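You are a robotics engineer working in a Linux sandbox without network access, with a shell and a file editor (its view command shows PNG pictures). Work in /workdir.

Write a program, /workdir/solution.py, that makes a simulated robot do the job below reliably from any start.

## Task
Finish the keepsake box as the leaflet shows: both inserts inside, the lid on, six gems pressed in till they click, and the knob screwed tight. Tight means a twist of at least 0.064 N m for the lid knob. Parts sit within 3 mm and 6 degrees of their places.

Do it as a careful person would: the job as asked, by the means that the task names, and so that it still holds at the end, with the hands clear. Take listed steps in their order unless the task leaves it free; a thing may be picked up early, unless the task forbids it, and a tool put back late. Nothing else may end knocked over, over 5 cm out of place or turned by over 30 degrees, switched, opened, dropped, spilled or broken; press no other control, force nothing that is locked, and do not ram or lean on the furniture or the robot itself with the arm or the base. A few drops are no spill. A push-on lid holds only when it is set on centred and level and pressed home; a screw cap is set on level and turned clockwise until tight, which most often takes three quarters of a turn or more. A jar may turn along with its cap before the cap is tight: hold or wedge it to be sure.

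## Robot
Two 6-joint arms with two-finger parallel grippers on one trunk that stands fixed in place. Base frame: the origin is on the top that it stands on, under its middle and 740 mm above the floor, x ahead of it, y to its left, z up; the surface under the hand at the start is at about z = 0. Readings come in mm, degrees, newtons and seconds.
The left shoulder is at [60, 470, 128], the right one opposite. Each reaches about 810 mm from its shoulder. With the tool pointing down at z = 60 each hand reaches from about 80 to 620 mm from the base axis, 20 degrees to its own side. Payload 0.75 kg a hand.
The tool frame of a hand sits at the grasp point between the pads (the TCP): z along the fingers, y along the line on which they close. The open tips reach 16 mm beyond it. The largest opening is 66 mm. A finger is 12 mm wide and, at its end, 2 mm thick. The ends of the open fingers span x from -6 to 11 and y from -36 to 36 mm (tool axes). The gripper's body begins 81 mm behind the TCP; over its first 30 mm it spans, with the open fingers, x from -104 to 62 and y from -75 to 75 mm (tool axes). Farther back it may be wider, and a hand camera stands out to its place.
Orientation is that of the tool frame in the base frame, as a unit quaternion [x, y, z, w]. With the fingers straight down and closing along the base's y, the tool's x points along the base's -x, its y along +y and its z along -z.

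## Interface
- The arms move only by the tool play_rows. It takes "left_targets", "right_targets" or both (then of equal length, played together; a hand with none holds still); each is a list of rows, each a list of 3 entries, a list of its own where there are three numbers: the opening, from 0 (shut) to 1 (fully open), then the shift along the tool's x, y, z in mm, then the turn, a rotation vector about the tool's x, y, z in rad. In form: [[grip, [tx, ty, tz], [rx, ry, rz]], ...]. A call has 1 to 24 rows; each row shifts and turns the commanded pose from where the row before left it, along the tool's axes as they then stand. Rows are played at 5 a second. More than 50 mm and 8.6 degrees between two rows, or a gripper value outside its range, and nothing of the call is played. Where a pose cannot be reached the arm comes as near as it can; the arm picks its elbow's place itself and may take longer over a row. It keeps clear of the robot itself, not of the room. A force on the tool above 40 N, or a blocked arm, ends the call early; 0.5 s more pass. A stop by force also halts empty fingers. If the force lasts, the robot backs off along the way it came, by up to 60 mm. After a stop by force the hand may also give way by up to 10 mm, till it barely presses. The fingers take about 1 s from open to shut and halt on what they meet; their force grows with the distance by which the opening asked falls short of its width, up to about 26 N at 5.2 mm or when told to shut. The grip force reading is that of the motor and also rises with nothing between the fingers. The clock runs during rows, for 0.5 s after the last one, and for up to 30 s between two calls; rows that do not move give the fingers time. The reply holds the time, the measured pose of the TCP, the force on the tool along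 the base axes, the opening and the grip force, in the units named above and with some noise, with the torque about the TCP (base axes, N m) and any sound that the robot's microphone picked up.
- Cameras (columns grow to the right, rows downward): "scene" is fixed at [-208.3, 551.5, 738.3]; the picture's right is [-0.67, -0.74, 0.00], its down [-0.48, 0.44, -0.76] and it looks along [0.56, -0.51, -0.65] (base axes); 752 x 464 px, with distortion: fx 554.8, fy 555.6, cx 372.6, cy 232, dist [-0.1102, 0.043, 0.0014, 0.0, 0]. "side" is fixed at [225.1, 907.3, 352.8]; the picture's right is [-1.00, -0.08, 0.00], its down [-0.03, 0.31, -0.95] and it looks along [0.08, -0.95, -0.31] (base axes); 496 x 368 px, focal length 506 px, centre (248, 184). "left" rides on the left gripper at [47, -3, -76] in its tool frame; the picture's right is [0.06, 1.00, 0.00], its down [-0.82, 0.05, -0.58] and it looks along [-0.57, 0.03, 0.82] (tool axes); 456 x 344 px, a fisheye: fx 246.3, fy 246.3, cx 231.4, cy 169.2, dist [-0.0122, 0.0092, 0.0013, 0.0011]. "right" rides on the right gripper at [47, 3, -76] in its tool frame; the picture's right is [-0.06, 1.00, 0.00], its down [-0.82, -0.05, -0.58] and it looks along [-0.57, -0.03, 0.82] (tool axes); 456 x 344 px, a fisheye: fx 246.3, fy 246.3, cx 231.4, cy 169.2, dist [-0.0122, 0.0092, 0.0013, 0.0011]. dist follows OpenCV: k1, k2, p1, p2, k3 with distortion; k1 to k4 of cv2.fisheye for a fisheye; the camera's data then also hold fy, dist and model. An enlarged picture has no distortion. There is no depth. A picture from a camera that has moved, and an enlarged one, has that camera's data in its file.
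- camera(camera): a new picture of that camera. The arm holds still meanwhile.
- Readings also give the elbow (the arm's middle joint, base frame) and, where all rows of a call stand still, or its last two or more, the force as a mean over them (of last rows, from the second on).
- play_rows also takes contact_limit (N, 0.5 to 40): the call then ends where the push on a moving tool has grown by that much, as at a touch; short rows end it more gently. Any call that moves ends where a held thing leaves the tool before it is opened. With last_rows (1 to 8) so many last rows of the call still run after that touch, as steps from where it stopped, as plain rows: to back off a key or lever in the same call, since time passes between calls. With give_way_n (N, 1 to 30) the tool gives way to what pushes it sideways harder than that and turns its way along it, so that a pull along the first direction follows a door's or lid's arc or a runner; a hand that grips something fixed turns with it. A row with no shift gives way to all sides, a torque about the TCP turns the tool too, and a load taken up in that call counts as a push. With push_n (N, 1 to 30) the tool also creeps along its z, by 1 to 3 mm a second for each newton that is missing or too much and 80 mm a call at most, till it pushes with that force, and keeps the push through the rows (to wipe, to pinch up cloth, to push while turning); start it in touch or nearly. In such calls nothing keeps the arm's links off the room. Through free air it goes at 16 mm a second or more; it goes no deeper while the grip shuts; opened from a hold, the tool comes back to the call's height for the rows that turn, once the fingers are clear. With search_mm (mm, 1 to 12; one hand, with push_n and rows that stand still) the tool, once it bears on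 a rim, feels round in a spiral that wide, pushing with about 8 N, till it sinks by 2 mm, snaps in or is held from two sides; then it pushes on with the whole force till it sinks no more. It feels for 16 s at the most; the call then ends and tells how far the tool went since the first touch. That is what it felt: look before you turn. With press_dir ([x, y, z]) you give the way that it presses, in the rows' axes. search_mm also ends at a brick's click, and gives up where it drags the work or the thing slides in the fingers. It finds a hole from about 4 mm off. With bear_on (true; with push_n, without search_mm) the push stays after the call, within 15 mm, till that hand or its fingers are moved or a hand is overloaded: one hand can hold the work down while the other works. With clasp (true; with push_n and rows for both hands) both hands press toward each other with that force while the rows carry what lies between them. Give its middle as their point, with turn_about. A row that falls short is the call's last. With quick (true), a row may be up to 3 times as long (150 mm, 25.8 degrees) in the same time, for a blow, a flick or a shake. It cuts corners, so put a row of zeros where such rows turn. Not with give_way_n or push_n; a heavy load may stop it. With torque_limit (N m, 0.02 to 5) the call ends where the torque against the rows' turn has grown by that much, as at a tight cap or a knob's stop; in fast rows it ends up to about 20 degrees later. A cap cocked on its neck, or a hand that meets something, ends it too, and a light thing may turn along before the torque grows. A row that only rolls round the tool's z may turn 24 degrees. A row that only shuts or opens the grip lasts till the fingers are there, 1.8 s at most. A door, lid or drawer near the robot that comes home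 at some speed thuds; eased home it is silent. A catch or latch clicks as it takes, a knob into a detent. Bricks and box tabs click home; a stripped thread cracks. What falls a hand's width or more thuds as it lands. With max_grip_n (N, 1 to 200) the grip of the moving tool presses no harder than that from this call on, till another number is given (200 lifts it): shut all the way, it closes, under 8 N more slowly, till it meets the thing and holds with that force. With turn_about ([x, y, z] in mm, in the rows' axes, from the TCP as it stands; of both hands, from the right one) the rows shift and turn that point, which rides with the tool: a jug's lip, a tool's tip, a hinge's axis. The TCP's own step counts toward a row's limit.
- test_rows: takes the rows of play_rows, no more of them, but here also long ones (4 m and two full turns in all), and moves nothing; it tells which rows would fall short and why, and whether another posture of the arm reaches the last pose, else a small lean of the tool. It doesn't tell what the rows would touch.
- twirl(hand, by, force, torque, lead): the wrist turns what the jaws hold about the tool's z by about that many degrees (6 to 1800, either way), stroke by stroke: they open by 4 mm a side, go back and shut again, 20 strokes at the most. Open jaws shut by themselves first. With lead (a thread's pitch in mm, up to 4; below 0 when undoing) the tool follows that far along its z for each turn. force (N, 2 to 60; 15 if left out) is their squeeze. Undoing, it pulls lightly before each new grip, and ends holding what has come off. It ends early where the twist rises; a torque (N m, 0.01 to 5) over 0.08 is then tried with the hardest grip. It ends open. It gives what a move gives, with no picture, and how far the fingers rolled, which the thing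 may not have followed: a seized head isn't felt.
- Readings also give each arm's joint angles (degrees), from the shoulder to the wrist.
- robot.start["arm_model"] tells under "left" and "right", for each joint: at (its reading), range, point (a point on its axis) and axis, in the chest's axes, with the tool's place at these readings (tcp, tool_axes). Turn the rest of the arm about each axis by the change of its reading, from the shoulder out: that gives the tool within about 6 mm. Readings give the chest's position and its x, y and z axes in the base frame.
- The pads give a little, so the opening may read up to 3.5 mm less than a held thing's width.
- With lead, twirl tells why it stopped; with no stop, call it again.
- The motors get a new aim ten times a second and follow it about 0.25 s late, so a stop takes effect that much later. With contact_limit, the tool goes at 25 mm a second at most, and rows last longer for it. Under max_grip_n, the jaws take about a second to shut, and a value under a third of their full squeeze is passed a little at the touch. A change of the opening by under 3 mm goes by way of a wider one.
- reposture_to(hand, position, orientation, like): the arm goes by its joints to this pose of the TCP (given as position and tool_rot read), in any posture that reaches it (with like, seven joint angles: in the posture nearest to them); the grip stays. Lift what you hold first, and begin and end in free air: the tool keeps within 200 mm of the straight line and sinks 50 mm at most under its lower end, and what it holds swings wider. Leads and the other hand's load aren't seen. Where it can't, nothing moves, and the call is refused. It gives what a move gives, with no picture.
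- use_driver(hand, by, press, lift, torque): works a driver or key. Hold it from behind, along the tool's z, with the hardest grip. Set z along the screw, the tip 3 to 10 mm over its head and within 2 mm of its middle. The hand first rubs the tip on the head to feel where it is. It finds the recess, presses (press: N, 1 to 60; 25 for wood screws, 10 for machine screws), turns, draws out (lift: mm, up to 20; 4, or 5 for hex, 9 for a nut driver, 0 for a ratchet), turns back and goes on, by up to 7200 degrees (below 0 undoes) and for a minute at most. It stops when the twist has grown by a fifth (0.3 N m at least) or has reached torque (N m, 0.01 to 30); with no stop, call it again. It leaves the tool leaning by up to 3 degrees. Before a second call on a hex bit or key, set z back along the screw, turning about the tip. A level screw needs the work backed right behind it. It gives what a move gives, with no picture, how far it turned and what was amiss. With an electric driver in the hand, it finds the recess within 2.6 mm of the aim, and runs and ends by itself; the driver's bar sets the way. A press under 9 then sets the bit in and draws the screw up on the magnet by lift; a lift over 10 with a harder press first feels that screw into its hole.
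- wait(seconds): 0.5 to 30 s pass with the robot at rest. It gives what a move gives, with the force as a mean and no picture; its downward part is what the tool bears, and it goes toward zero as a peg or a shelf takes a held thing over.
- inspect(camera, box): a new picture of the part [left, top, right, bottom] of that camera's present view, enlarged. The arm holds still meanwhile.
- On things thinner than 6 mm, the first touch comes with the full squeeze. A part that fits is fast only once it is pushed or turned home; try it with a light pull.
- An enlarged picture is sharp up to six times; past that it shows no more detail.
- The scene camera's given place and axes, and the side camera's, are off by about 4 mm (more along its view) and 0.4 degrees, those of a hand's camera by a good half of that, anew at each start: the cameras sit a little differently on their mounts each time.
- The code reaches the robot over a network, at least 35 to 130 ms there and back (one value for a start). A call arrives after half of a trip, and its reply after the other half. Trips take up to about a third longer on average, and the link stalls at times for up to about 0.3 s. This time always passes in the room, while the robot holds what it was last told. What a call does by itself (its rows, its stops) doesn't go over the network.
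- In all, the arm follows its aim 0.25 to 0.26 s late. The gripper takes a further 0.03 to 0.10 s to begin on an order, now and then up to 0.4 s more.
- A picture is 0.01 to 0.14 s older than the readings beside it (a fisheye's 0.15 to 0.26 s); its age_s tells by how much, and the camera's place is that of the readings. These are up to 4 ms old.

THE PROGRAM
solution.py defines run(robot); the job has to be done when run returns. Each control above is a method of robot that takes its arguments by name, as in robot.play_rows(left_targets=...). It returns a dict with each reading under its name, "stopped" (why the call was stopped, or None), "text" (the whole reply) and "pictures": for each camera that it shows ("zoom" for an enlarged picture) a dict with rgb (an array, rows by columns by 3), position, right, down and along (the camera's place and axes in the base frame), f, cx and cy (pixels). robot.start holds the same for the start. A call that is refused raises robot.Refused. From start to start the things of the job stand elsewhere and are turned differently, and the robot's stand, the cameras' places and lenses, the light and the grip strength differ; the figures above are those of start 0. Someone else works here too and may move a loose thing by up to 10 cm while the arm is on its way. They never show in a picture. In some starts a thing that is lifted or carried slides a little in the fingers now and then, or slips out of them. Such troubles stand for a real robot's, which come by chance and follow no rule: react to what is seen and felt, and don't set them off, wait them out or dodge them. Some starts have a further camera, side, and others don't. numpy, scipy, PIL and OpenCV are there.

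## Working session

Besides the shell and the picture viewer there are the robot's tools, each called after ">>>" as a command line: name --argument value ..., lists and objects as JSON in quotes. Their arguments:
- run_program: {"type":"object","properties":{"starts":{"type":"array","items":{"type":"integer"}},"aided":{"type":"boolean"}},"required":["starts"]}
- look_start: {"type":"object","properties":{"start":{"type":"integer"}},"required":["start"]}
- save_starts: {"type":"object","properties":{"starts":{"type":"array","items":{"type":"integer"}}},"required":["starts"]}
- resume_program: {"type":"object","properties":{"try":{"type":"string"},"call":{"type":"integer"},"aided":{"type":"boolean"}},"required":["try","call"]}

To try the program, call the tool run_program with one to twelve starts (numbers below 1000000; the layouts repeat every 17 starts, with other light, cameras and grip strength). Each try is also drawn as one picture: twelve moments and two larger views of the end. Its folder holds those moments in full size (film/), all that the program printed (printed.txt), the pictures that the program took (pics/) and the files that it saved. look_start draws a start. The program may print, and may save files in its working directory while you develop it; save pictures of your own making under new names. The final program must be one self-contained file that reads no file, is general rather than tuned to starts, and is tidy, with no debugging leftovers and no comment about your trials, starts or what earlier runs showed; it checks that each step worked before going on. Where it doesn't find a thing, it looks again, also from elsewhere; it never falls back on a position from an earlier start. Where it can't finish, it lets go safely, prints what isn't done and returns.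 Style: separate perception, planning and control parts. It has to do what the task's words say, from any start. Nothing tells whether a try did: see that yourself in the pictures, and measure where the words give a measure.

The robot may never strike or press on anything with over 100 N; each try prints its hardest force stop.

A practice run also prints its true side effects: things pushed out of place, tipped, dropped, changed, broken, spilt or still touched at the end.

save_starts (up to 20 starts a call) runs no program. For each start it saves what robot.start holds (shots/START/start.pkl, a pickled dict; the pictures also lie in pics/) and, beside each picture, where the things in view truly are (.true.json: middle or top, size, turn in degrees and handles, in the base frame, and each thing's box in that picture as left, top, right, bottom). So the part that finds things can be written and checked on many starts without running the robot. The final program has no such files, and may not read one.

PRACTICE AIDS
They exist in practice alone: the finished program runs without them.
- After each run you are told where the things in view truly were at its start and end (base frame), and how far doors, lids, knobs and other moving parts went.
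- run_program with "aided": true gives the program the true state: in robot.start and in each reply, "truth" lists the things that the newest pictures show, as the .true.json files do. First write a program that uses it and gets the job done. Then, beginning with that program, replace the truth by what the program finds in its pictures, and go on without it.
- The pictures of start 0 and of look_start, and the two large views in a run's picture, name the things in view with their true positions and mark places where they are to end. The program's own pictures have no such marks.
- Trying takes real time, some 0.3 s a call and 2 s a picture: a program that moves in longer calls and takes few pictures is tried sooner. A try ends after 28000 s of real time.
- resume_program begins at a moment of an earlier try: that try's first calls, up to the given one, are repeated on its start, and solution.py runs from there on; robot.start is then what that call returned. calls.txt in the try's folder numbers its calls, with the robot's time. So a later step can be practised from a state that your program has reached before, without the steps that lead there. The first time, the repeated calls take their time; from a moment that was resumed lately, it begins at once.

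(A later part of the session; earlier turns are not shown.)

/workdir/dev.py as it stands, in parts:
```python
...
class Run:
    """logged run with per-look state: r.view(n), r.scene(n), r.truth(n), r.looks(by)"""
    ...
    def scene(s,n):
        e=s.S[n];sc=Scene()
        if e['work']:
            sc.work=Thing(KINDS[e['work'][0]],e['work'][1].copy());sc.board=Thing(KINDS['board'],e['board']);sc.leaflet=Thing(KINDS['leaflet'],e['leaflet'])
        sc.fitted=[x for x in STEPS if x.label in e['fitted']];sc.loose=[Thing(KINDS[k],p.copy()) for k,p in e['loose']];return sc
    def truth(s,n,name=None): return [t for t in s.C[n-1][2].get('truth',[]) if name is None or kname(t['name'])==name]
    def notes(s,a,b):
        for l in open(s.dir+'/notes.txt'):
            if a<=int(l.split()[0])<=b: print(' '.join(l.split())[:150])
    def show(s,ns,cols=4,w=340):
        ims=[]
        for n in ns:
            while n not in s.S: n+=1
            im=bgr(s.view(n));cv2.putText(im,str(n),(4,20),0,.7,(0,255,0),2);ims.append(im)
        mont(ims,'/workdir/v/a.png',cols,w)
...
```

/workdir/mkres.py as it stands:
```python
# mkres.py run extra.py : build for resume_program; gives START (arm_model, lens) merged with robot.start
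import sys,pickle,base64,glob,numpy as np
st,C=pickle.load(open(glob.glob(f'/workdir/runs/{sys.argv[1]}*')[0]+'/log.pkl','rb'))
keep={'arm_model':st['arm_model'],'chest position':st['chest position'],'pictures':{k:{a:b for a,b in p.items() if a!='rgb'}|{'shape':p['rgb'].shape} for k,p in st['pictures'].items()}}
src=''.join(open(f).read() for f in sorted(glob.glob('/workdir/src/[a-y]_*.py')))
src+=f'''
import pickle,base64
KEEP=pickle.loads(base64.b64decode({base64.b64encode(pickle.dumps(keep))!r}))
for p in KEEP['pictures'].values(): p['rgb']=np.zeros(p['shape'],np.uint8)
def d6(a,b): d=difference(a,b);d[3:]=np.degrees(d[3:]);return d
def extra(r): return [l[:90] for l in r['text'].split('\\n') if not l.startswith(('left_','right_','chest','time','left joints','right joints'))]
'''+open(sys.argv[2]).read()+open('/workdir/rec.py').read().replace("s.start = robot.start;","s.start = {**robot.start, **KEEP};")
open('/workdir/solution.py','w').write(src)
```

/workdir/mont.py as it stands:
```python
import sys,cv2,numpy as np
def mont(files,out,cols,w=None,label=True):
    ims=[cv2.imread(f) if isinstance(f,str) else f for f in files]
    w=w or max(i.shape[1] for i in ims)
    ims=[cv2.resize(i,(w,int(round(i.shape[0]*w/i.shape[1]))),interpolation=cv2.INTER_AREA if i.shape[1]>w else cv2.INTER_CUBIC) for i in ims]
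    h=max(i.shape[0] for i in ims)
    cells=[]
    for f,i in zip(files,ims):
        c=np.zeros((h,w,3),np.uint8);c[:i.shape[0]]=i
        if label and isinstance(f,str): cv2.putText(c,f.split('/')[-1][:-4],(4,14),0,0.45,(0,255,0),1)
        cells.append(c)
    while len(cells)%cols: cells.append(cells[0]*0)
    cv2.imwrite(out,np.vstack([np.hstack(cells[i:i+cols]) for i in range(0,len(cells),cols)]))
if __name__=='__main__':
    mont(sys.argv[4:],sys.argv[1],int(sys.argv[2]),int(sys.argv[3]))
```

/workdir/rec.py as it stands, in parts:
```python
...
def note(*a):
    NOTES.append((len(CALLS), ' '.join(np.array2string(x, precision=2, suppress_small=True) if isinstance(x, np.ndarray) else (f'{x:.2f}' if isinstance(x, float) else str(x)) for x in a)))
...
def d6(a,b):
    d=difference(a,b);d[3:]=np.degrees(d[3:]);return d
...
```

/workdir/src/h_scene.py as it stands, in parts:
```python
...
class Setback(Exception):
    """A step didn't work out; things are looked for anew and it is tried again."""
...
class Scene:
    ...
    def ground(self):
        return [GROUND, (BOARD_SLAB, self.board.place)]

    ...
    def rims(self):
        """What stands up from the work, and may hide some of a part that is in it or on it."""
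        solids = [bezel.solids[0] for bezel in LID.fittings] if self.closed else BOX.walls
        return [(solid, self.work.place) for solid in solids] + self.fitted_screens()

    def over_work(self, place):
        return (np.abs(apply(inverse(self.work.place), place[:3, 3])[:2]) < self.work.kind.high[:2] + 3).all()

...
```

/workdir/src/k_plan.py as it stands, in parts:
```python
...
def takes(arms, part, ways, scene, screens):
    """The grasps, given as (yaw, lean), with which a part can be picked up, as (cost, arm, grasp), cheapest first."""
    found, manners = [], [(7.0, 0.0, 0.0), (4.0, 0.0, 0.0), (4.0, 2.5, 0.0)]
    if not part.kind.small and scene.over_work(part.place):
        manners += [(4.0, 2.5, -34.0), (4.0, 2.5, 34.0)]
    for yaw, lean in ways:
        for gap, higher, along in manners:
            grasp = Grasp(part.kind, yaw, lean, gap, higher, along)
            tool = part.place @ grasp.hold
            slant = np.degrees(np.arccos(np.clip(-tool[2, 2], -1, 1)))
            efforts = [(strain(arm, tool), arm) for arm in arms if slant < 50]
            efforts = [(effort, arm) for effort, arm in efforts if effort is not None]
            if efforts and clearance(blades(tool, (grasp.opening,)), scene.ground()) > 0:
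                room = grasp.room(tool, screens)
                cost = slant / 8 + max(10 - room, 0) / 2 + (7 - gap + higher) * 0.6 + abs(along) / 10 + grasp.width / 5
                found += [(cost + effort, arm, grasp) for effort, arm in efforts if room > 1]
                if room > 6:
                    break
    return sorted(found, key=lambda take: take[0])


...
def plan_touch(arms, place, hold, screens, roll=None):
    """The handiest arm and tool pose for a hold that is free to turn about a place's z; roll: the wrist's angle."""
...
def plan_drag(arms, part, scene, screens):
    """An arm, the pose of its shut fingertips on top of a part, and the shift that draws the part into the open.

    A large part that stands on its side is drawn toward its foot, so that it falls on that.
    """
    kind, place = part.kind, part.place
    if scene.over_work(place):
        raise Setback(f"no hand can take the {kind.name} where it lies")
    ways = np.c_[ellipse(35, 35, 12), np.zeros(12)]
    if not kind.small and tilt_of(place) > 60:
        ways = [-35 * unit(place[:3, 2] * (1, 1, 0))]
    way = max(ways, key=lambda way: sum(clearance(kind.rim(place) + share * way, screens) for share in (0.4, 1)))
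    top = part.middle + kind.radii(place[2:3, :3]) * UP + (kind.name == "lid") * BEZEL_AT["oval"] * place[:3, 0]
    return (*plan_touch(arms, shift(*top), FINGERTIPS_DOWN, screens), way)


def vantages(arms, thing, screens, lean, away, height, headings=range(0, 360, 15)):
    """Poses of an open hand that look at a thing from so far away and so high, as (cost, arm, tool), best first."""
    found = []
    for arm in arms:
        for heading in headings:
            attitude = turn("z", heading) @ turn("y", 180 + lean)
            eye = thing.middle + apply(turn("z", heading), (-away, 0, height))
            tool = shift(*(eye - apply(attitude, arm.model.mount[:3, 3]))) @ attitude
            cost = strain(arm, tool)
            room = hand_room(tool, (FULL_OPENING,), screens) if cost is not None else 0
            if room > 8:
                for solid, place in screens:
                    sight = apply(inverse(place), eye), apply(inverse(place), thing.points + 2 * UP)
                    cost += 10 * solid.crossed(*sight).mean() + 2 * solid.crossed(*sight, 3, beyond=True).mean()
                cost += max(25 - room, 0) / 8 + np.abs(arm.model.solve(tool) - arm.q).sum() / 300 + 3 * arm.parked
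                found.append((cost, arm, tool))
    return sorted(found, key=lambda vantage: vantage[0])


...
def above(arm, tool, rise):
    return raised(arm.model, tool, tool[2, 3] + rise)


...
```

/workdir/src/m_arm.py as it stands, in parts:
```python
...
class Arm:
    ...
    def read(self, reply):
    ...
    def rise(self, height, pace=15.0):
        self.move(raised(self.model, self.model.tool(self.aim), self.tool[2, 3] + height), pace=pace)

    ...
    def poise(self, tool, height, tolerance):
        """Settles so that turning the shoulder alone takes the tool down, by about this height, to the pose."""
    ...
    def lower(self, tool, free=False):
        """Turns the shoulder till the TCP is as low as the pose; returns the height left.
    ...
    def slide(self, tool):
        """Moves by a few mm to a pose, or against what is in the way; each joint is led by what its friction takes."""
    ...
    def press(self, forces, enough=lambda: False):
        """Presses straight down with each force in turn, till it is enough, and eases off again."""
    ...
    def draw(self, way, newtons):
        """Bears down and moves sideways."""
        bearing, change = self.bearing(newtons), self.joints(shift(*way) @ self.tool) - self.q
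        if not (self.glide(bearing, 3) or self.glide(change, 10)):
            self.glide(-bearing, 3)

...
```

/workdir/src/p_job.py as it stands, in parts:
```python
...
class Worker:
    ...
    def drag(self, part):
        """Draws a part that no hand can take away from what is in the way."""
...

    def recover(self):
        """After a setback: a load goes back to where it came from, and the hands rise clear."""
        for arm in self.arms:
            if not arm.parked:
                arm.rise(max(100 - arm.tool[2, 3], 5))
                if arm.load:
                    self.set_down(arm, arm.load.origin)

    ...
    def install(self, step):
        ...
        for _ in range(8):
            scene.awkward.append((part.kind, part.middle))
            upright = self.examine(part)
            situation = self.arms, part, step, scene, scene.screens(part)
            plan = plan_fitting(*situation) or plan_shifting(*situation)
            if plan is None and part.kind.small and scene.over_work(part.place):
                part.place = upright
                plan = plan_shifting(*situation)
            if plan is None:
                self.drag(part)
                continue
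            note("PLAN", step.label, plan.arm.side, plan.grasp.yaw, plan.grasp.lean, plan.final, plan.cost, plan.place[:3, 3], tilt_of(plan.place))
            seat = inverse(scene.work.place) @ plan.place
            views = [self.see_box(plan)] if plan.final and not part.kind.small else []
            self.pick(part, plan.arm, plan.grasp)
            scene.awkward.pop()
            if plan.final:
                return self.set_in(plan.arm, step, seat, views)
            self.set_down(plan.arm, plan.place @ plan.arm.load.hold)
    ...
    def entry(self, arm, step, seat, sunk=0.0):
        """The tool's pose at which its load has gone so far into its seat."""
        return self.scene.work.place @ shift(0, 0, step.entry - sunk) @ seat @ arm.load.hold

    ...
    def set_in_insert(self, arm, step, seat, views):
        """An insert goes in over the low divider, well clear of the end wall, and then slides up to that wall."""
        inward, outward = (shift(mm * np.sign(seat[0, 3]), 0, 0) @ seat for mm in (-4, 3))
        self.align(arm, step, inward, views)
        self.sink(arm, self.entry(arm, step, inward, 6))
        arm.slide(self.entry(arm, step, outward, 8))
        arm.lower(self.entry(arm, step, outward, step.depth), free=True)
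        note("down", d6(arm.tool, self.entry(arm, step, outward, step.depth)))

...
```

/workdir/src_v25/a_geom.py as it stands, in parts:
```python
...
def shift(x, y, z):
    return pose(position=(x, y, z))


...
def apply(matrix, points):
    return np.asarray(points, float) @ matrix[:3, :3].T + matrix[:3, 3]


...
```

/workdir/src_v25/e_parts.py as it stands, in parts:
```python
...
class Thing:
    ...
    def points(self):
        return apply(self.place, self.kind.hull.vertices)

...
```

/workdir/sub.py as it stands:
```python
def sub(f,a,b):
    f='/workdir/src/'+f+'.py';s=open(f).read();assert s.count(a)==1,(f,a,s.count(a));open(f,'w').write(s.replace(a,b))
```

```bash
cd /workdir; export OMP_NUM_THREADS=1; cat > t101.py <<'EOF'
from dev import *
r=Run('026_start176')
for l in open(r.dir+'/notes.txt'):
    n=int(l.split()[0])
    if 135<=n<=345 and any(k in l for k in('PLAN','lies','examine','DRAG','gripped','lowered')): print(' '.join(l.split())[:120])
for n in (146,152,153,154,270,275,276,277):
    rr=r.C[n-1][2]
    print(n,rr.get('left_position'),rr.get('left_wrist_force'),rr.get('left_grip_width'),[(t['centre'],t['tilt'],t['yaw']) for t in r.truth(n,'oval gem') if t['centre'][1]>40 and t['centre'][0]<260])
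r.show([144,146,268,270],4,330)
EOF
rm -f v/a.png; python3 t101.py
```

```text
141 examine oval gem left [0.36 0.35 0.98] [ 0.05 179.95 87.14]
141 lies [134.06 89.15 8. ] 87.14 -111.82
141 PLAN the left oval gem left 90 87 False 23.80 [225.04 84.59 16. ] 90.00
152 lowered [ 0.32 -0.07 1.1 0. -0. 0.07]
153 gripped 14.70 27.00
188 examine oval gem right [0.68 0.65 0.4 ] [ 0.2 179.93 84.9 ]
192 lies [ 93.18 -194.08 6.42] 0.20 138.83
192 PLAN the left oval gem right 0 3 False 7.33 [218.68 -35.41 8. ] 0.00
201 lowered [ 0.21 -0.29 -0.77 -0.24 0.21 0.04]
202 gripped 14.40 16.00
214 examine oval gem right [0.83 0.8 0.34] [ 0.22 179.91 90.89]
218 lies [217.03 -34.64 14.42] 0.22 89.72
218 PLAN the left oval gem left 180 0 True 3.41 [314.92 73.7 56.39] 0.90
232 lowered [-1.29 -0.22 -1.57 0.02 0.14 -0.19]
233 gripped 14.40 16.00
266 examine oval gem left [0.24 0.27 0.98] [ 0.02 179.93 89.76]
266 lies [132.71 88.06 8. ] 89.76 -102.50
266 PLAN the right oval gem left 90 93 False 25.49 [204.19 61.37 16. ] 90.00
275 lowered [ 0.99 -1.29 5.43 -0.2 0.16 0.16]
276 gripped 19.50 27.00
308 examine oval gem left [0.4 0.31 0.98] [ 28.94 179.93 89.56]
308 lies [134.55 91.22 8. ] 89.56 -100.56
308 PLAN the right oval gem left 90 93 False 26.99 [204.19 61.37 16. ] 90.00
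315 lowered [-1.09 -1.29 -1.03 0.78 0.06 0.03]
316 gripped 25.50 27.00
327 examine oval gem left [0.35 0.24 0.97] [ 0.08 179.93 88.63]
327 lies [198.05 66.98 16. ] 88.63 -115.82
327 PLAN the right oval gem left 90 39 False 15.19 [218.35 44.76 8.39] 3.00
341 lowered [ 2.28 -3.44 1.73 0.09 -1.01 -0.23]
342 gripped 25.30 27.00
146 None None None [([140.0, 91.0, 8.0], 90, -105.0)]
152 [138.5, 82.2, 23.7] [0.8, -4.9, 12.1] 41.6 [([140.0, 91.0, 8.0], 90, -105.0)]
153 [142.1, 86.7, 24.8] [-0.1, 1.7, 0.4] 14.7 [([141.0, 96.0, 13.0], 90, 74.0)]
154 [142.0, 85.8, 24.8] [1.6, -3.5, 0.6] 40.7 [([138.0, 88.0, 9.0], 90, 74.0)]
270 None None None [([138.0, 89.0, 8.0], 90, 74.0)]
275 [140.6, 82.3, 28.9] [-2.7, 11.9, 18.9] 35.3 [([138.0, 89.0, 8.0], 90, 74.0)]
276 [142.3, 83.6, 29.2] [-0.4, 11.0, 20.1] 19.5 [([138.0, 89.0, 9.0], 88, -101.0)]
277 [143.2, 81.2, 33.4] [0.5, -1.5, 3.8] 35.0 [([140.0, 93.0, 8.0], 90, 76.0)]
```

View /workdir/v/a.png

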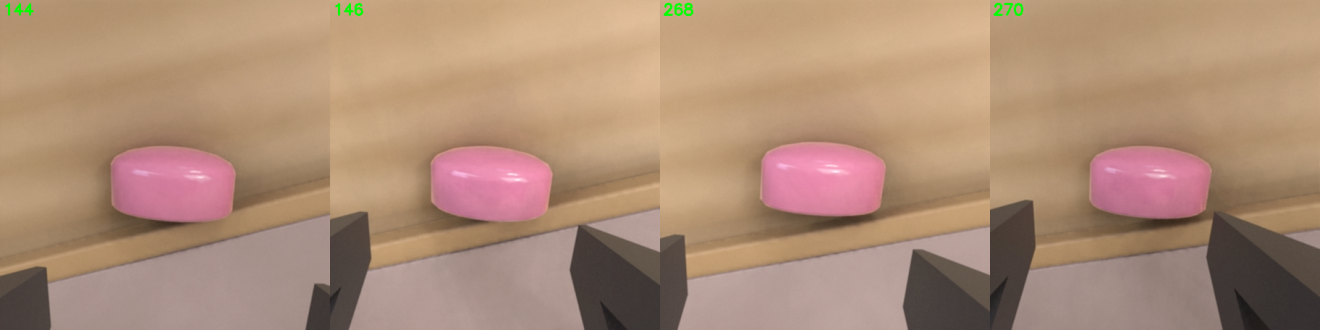

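```bash
cd /workdir; export OMP_NUM_THREADS=1; awk '$1>=171 && $1<=232' runs/026_start170/notes.txt | grep -v -E "found|poised|fit " | tr -s ' ' | cut -c1-110; sed -n 40,72p src/e_parts.py
```

```text
171 tie [0.89 0.9 ] [-0.31 0.21 1.65] [-1.44 0.42 1.23]
171 seated oval gem [0.67 0.37 0.53 0.56 0.66 0.87 0.58 0.48] 3.4732103e-08
171 SEATED? the left oval gem False [366.0, 72.0, 65.0] 10 94.00
171 SETBACK the left oval gem the oval gem isn't in its seat
194 work 0.67 0.53 [370.26 35.07 41.82] 89.37
200 tie [0.84 0.92] [ 0.69 -0.79 1.88] [ 2.13 -0.43 2.01]
200 seated oval gem [0.75 0.62 0.59 0.55 0.67 0.85 0.71] 2.6591879e-08
200 SEATED? the left oval gem True [366.0, 72.0, 65.0] 10 94.00
205 REPLY left snap None []
205 tip press [-0. -1.54 1.03 -0.05 -0.31 0.19] 1
210 examine oval gem right [0.68 0.62 0.39] [ 0.31 179.91 85.06]
214 side right [1.46 1.19 0.63]
214 lies [ 528.18 -207.51 6.42] 0.31 136.28
214 PLAN the right oval gem right 270 -27 False 11.74 [ 455.52 -118.55 8. ] 0.00
222 lowered [ 0.74 -0.4 -1.34 -0.19 -0.21 0.75]
223 gripped 25.40 27.00
225 hold [-1.1 0.08 -1.31 0.25 -2.33 0.28] 25.40
230 set down [ 0.98 -0.53 0.49 -0.21 -0.24 0.1 ]


class Tray(Shape):
    """A cuboid that is open on top, where its inside looks darker than its rim."""

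    def __init__(self, size, wall, colour, dividers):
        x, y = size[0] / 2, size[1] / 2
        super().__init__([block((-x, x), (-y, y), (0, size[2]))], colour, 2.0)
        self.mouth, self.height = rectangle((wall - x, x - wall), (wall - y, y - wall)), size[2]
        self.walls = [block(*ranges, (0, size[2])) for side in (-1, 1) for ranges in (
            ((side * (x - wall), side * x), (-y, y)), ((-x, x), (side * (y - wall), side * y)))]
        self.tops += [(self.mouth, wall)] + [(rectangle(span, (wall - y, y - wall)), top) for span, top in dividers]

    def contours(self, eye, spacing):
        mouth = [(*flat_outline(self.mouth, self.height, spacing), DARK)]
        return super().contours(eye, spacing) + mouth * int(eye[2] > self.height)


def ellipse(x, y, count=32):
    angles = np.arange(count) * 2 * np.pi / count
    return np.c_[x * np.cos(angles), y * np.sin(angles)]


def octagon(half, cut):
    near = half - cut
    return np.array([(half, -near), (half, near), (near, half), (-near, half),
                     (-half, near), (-half, -near), (-near, -half), (near, -half)])


def stack(*levels):
    """The convex solid round level outlines, each given with its height."""
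    return Solid(np.vstack([np.c_[corners, np.full(len(corners), z)] for corners, z in levels]))
```

```bash
cd /workdir; export OMP_NUM_THREADS=1; cat > e.py <<'EOF'
from sub import sub
sub('p_job','arm.slide(self.entry(arm, step, outward, 8))','arm.slide(self.entry(arm, step, outward, 5.5))')
sub('k_plan','''        manners += [(4.0, 2.5, -34.0), (4.0, 2.5, 34.0)]
''','''        manners += [(4.0, 2.5, -34.0), (4.0, 2.5, 34.0)]
    if part.kind.small and part.points[:, 2].min() < BOARD_TOP / 2:
        screens = screens + scene.ground()[1:]
''')
sub('k_plan','''    kind, place = part.kind, part.place
    if scene.over_work(place):
        raise Setback(f"no hand can take the {kind.name} where it lies")
    ways =''','''    kind, place = part.kind, part.place
    ways =''')
sub('k_plan','''def vantages(arms,''','''def plan_unwedging(arms, part, scene):
    """An arm, the pose of its shut fingertips on the high end of an insert in the box, and a short way downhill."""
    if not part.kind.name.endswith("insert"):
        raise Setback(f"no hand can take the {part.kind.name} where it lies")
    spot = apply(part.place, (np.copysign(30, part.place[2, 0]), 0, min(top for _, top in part.shape.tops)))
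    slope = part.place[:3, 2] * (1, 1, 0)
    arm, touch = plan_touch(arms, shift(*spot), FINGERTIPS_DOWN, [scene.leaflet.screen] + scene.rims())
    return arm, touch, 5 * slope / max(np.linalg.norm(slope), 0.1)


def vantages(arms,''')
sub('p_job','''    def recover(self):''','''    def unwedge(self, part):
        """Works an insert that is wedged in the box downhill, and presses on its high end."""
        arm, touch, way = plan_unwedging(self.arms, part, self.scene)
        note("UNWEDGE", part.kind.name, arm.side, way, touch[:3, 3])
        self.go(arm, above(arm, touch, 45), 3)
        arm.poise(touch, 22, 2.0)
        arm.lower(shift(0, 0, -8) @ touch)
        arm.draw(way, 5)
        note("drawn", d6(arm.tool, touch))
        arm.press([8, 16, 22])
        arm.rise(70)

    def recover(self):''')
sub('p_job','''            if plan is None:
                self.drag(part)
''','''            if plan is None and scene.over_work(part.place):
                return self.unwedge(part)
            if plan is None:
                self.drag(part)
''')
EOF
python3 e.py; python3 t37.py 6 9 16 > o1.txt 2>&1 & python3 t37.py 4 13 14 0 > o2.txt 2>&1; wait; cat o1.txt o2.txt; cat > r9.py <<'EOF'
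STEPS[:] = STEPS[:2]
EOF
python3 mkres.py 026_start171 r9.py; cat rec.py | head -60
```

```text
6 rin:L(8) |ear:R(8) |lid:L(12) |ova:L-105(29) L-57(15) L |ova:R |squ:R-3 L |squ:R |rou:R-3 L |rou:R |kno:L  17s worst 6
9 rin:L(8) |ear:R(8) |lid:L-12(14) |ova:R-3 L |ova:R27(13) R |squ:R-3 L |squ:R-147(30) R-57(14) R |rou:R9 L |rou:R |kno:R  20s worst 6
16 rin:L(8) |ear:R-12(10) |lid:L(14) |ova:L-15(10) L |ova:R-21(14) L |squ:L-15(10) L |squ:L |rou:R-3(8) L |rou:R |kno:R-9(16) L  17s worst 6
4 rin:L(8) |ear:R(9) |lid:L(12) |ova:L |ova:R-3 L |squ:L |squ:R |rou:R-3(10) L |rou:R |kno:R3(9) L  17s worst 7
13 rin:L(8) |ear:R-12(9) |lid:L(12) |ova:L |ova:R3(9) L |squ:R-3 L |squ:R-141(29) R45(14) R |rou:L |rou:R |kno:R3(10) L  15s worst 5
14 rin:L(8) |ear:R-12(10) |lid:L(12) |ova:R3(8) L |ova:R-3 L |squ:R-3 L |squ:R |rou:R-147(33) L-57(14) L |rou:R |kno:R3(9) L  19s worst 6
0 rin:L(8) |ear:R(9) |lid:L(12) |ova:L |ova:R21(17) L |squ:R-3 L |squ:R |rou:L |rou:R |kno:R3(10) L  10s worst 4


import pickle
NOTES = []
def note(*a):
    NOTES.append((len(CALLS), ' '.join(np.array2string(x, precision=2, suppress_small=True) if isinstance(x, np.ndarray) else (f'{x:.2f}' if isinstance(x, float) else str(x)) for x in a)))
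CALLS = []
def d6(a,b):
    d=difference(a,b);d[3:]=np.degrees(d[3:]);return d
class Recorder:
    def __init__(s, robot):
        s._r = robot; s.start = robot.start; s.Refused = robot.Refused
    def __getattr__(s, name):
        def call(**kw):
            try: r = getattr(s._r, name)(**kw)
            except s._r.Refused as e:
                CALLS.append((name, kw, 'REFUSED ' + str(e))); raise
            c = dict(r); c['pictures'] = {k: {**p, 'rgb': cv2.imencode('.png', p['rgb'])[1]} for k, p in r.get('pictures', {}).items()} if name in ('camera', 'inspect') else {}
            CALLS.append((name, kw, c)); return r
        return call
_run = run
def run(robot):
    try: _run(Recorder(robot))
    finally:
        pickle.dump((robot.start, CALLS), open('log.pkl', 'wb'))
        pickle.dump(STATE, open('state.pkl', 'wb'))
        open('notes.txt', 'w').write(''.join(f'{n} {t}\n' for n, t in NOTES))
STATE, WORKERS = {}, []
_look, _init = Arm.look, Worker.__init__
def init2(s, r): _init(s, r); WORKERS.append(s)
def look2(s, *a, **k):
    import sys
    v = _look(s, *a, **k); sc = WORKERS[-1].scene
    STATE[len(CALLS)] = dict(side=s.side,q=s.q.copy(),width=s.width,offsets=s.model.offsets.copy(),mount=s.model.mount.copy(),by=sys._getframe(1).f_code.co_name,
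          work=sc.work and (sc.work.kind.name,sc.work.place.copy()),board=sc.board and sc.board.place.copy(),leaflet=sc.leaflet and sc.leaflet.place.copy(),fitted=[x.label for x in sc.fitted],
          loose=[(t.kind.name,t.place.copy()) for t in sc.loose],load=s.load and (s.load.part.kind.name,s.load.hold.copy()))
    return v
Arm.look, Worker.__init__ = look2, init2
_seated = Scene.seated
def seated2(s, step, views):
    v = _seated(s, step, views)
    T = [t for t in CALLS[-1][2].get('truth', []) if t['name'].endswith(step.kind.name)]
    if T:
        seat = s.work.place @ step.seat
        t = min(T, key=lambda t: np.linalg.norm(np.array(t['centre'])[:2] - seat[:2, 3]))
        note('SEATED?', step.label, v, t['centre'], t['tilt'], t['yaw'])
    return v
Scene.seated = seated2
```

```bash
cd /workdir; grep -c "def unwedge" src/p_job.py solution.py; grep -c "KEEP" solution.py; python3 -m py_compile solution.py && echo ok; sed -n 117,120p runs/026_start171/calls.txt | cut -c1-120
```

```text
src/p_job.py:1
solution.py:1
3
ok
117 299.8 s play_rows
118 305.4 s play_rows
119 306.4 s play_rows
120 311.9 s play_rows
```

>>> resume_program --try "026_start171" --call 118 --aided true

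```text
start 171: the program ran to its end; ended at 536 s after 87 calls; force stops 0; side effects: none; picture: runs/027_start171/film.png
truly, at the start (base frame, mm): ring insert middle [278.0, 351.0, 20.0], turned 105.0 degrees; earring insert middle [167.0, -109.0, 16.0], turned 33.0 degrees; keepsake box lid middle [499.0, 360.0, 20.0], turned -1.0 degrees; oval gem middle [435.0, 14.0, 14.0], turned -30.0 degrees; oval gem middle [465.0, -88.0, 14.0], turned -12.0 degrees; square gem middle [294.0, -3.0, 14.0], turned 54.0 degrees; square gem middle [348.0, -74.0, 14.0], turned 145.0 degrees; round gem middle [239.0, 81.0, 14.0], turned 105.0 degrees; round gem middle [484.0, -263.0, 14.0], turned 2.0 degrees; lid knob middle [227.0, -10.0, 22.0], turned -21.0 degrees; yellow oval gem middle [320.0, -123.0, 14.0], turned -70.0 degrees; red square gem middle [265.0, -178.0, 14.0], turned -70.0 degrees; keepsake box middle [370.0, 87.0, 28.0], turned -90.0 degrees; keepsake box project board middle [350.0, 87.0, 4.0], turned -90.0 degrees; keepsake box leaflet middle [600.0, 87.0, 133.0], turned -90.0 degrees
truly, at the end (base frame, mm): ring insert middle [374.0, 141.0, 26.0], turned 89.0 degrees; earring insert middle [371.0, 39.0, 25.0], turned -91.0 degrees; keepsake box lid middle [499.0, 360.0, 20.0], turned -2.0 degrees; oval gem middle [435.0, 14.0, 14.0], turned -31.0 degrees; oval gem middle [465.0, -88.0, 14.0], turned -13.0 degrees; square gem middle [294.0, -3.0, 14.0], turned 54.0 degrees; square gem middle [348.0, -74.0, 14.0], turned 145.0 degrees; round gem middle [239.0, 81.0, 14.0], turned 105.0 degrees; round gem middle [484.0, -263.0, 14.0], turned 2.0 degrees; lid knob middle [227.0, -10.0, 22.0], turned -21.0 degrees; red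 square gem middle [265.0, -178.0, 14.0], turned -70.0 degrees; pink t-shirt middle [326.0, 626.0, 32.0], its own corners (two of the hem, then the upper outer ends) [[241.0, 612.0, 2.0], [318.0, 630.0, 1.0], [374.0, 528.0, 1.0], [269.0, 700.0, 1.0]], the middle of its top edge [416.0, 599.0, 2.0], 20% lying open; yellow oval gem middle [320.0, -123.0, 14.0], turned -70.0 degrees; keepsake box middle [372.0, 89.0, 28.0], turned -91.0 degrees; keepsake box project board middle [350.0, 87.0, 4.0], turned -90.0 degrees
Fitting the ring insert: the fingers missed the ring insert.
The keepsake box is finished.
```

```bash
cd /workdir; export OMP_NUM_THREADS=1; grep -v -E "found|poised" runs/027_start171/notes.txt | tr -s ' ' | cut -c1-125; cat > t102.py <<'EOF'
from dev import *
r=Run('027_start171');last=None
for n,(nm,kw,rr) in enumerate(r.C,1):
    t=r.truth(n,'earring insert')
    if t and (t[0]['centre'],t[0]['tilt'])!=last:
        last=(t[0]['centre'],t[0]['tilt']);print(n,nm,last,rr.get('left_position'),rr.get('right_position'),rr.get('left_wrist_force'))
EOF
python3 t102.py
```

```text
24 work 0.75 0.74 [373.58 88.29 8.11] 88.98
27 examine ring insert left [0.56] [24.22]
27 lies [370.91 139.59 43.19] 24.22 88.83
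27 PLAN the ring insert left 180 -24 False 22.04 [458.75 145. 8. ] 0.00
29 fit ring insert 0.57 0.43 134 [-0.97 -1.54 -3.33 -2.68 2.96 -1.83]
31 fit ring insert 0.49 0.38 252 [ 0.12 -1.99 -0.16 -5.39 -0.28 0.32]
34 lowered [-0.32 -0. -0.27 -0.02 0.18 0.16]
35 gripped 0.00 46.00
36 SETBACK the ring insert the fingers missed the ring insert
59 work 0.60 0.55 [370.26 90.33 8.02] 88.21
67 tie [0.75 0.71] [ 0.18 -2.08 -1.5 ] [ 2.51 -1.36 -0.82]
67 seated ring insert [0.45] 0.0018753484
67 SEATED? the ring insert True [374.0, 141.0, 26.0] 0 89.00
69 examine earring insert left [0.76] [14.62]
69 lies [370.82 38.15 29.78] 14.62 88.15
69 UNWEDGE earring insert left [-1.17 -4.86 0. ] [374.87 68.19 45.26]
76 drawn [ -0.69 -0.64 -11.91 1.57 0.6 0.21]
77 pressed 8 [374.66 67.07 33.04]
78 pressed 16 [374.76 66.95 32.95]
79 pressed 22 [374.66 66.96 32.84]
85 tie [0.8 0.69] [ 0.21 -0.08 -1.64] [ 1.39 -0.05 -1.1 ]
85 seated earring insert [0.74] 2.0795685e-23
85 SEATED? the earring insert True [371.0, 39.0, 25.0] 0 -91.00
1 play_rows ([371.0, 39.0, 36.0], 14) [222.6, 399.2, 217.4] [236.2, -392.4, 222.2] [-2.6, 1.5, -4.7]
73 play_rows ([370.0, 39.0, 25.0], 0) [376.9, 73.8, 34.2] [234.3, -399.8, 217.1] [-5.3, 7.5, 3.7]
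75 play_rows ([371.0, 39.0, 25.0], 0) [377.1, 73.5, 34.0] [234.3, -399.9, 217.1] [-5.4, 9.3, 9.3]
76 play_rows ([371.0, 38.0, 25.0], 0) [377.1, 72.6, 34.3] [234.2, -399.9, 217.1] [-6.5, 10.1, 4.9]
80 play_rows ([371.0, 37.0, 25.0], 0) [377.5, 71.7, 34.2] [234.2, -399.9, 217.1] [-4.7, 5.2, 6.5]
81 play_rows ([371.0, 39.0, 25.0], 0) [373.1, 73.2, 94.8] [234.2, -399.9, 217.1] [0.6, 0.0, -5.6]
```

```bash
cd /workdir; export OMP_NUM_THREADS=1; cp -r src src_v27; sed -n 1,30p src/a_geom.py; grep -n "note(" src/*.py | grep -v -E "^\S+:[0-9]+:\s+note\(" ; cat > mkfinal.py <<'EOF'
# builds the final solution.py: src without the note() lines
import glob,re,ast,sys
src=''.join(open(f).read() for f in sorted(glob.glob('/workdir/src/[a-y]_*.py')))
src=''.join(l for l in src.splitlines(True) if not re.match(r'\s*note\(',l))
assert 'note(' not in src and 'd6(' not in src
ast.parse(src)
open(sys.argv[1] if len(sys.argv)>1 else '/workdir/solution.py','w').write(src)
print(len(src.splitlines()),'lines; longest',max(map(len,src.splitlines())))
EOF
python3 mkfinal.py final_try.py; python3 undef.py final_try.py | grep -v "unused local"; ./mk.sh
```

```text
from functools import cached_property
from itertools import islice

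import cv2
import numpy as np
from scipy import ndimage
from scipy.spatial import ConvexHull
from scipy.spatial.transform import Rotation

# ======================================================================================
# Geometry: poses are 4x4 matrices, lengths are mm, angles are degrees unless said so
# ======================================================================================

UP = np.array([0.0, 0.0, 1.0])


def pose(rotation=np.eye(3), position=(0, 0, 0)):
    matrix = np.eye(4)
    matrix[:3, :3], matrix[:3, 3] = rotation, position
    return matrix


def shift(x, y, z):
    return pose(position=(x, y, z))


def turn(axis, degrees):
    i, j = {"x": (1, 2), "y": (2, 0), "z": (0, 1)}[axis]
    c, s = np.cos(np.radians(degrees)), np.sin(np.radians(degrees))
    matrix = np.eye(4)
2098 lines; longest 130
unused globals {'run'}
unused methods []
unused attrs set()
```

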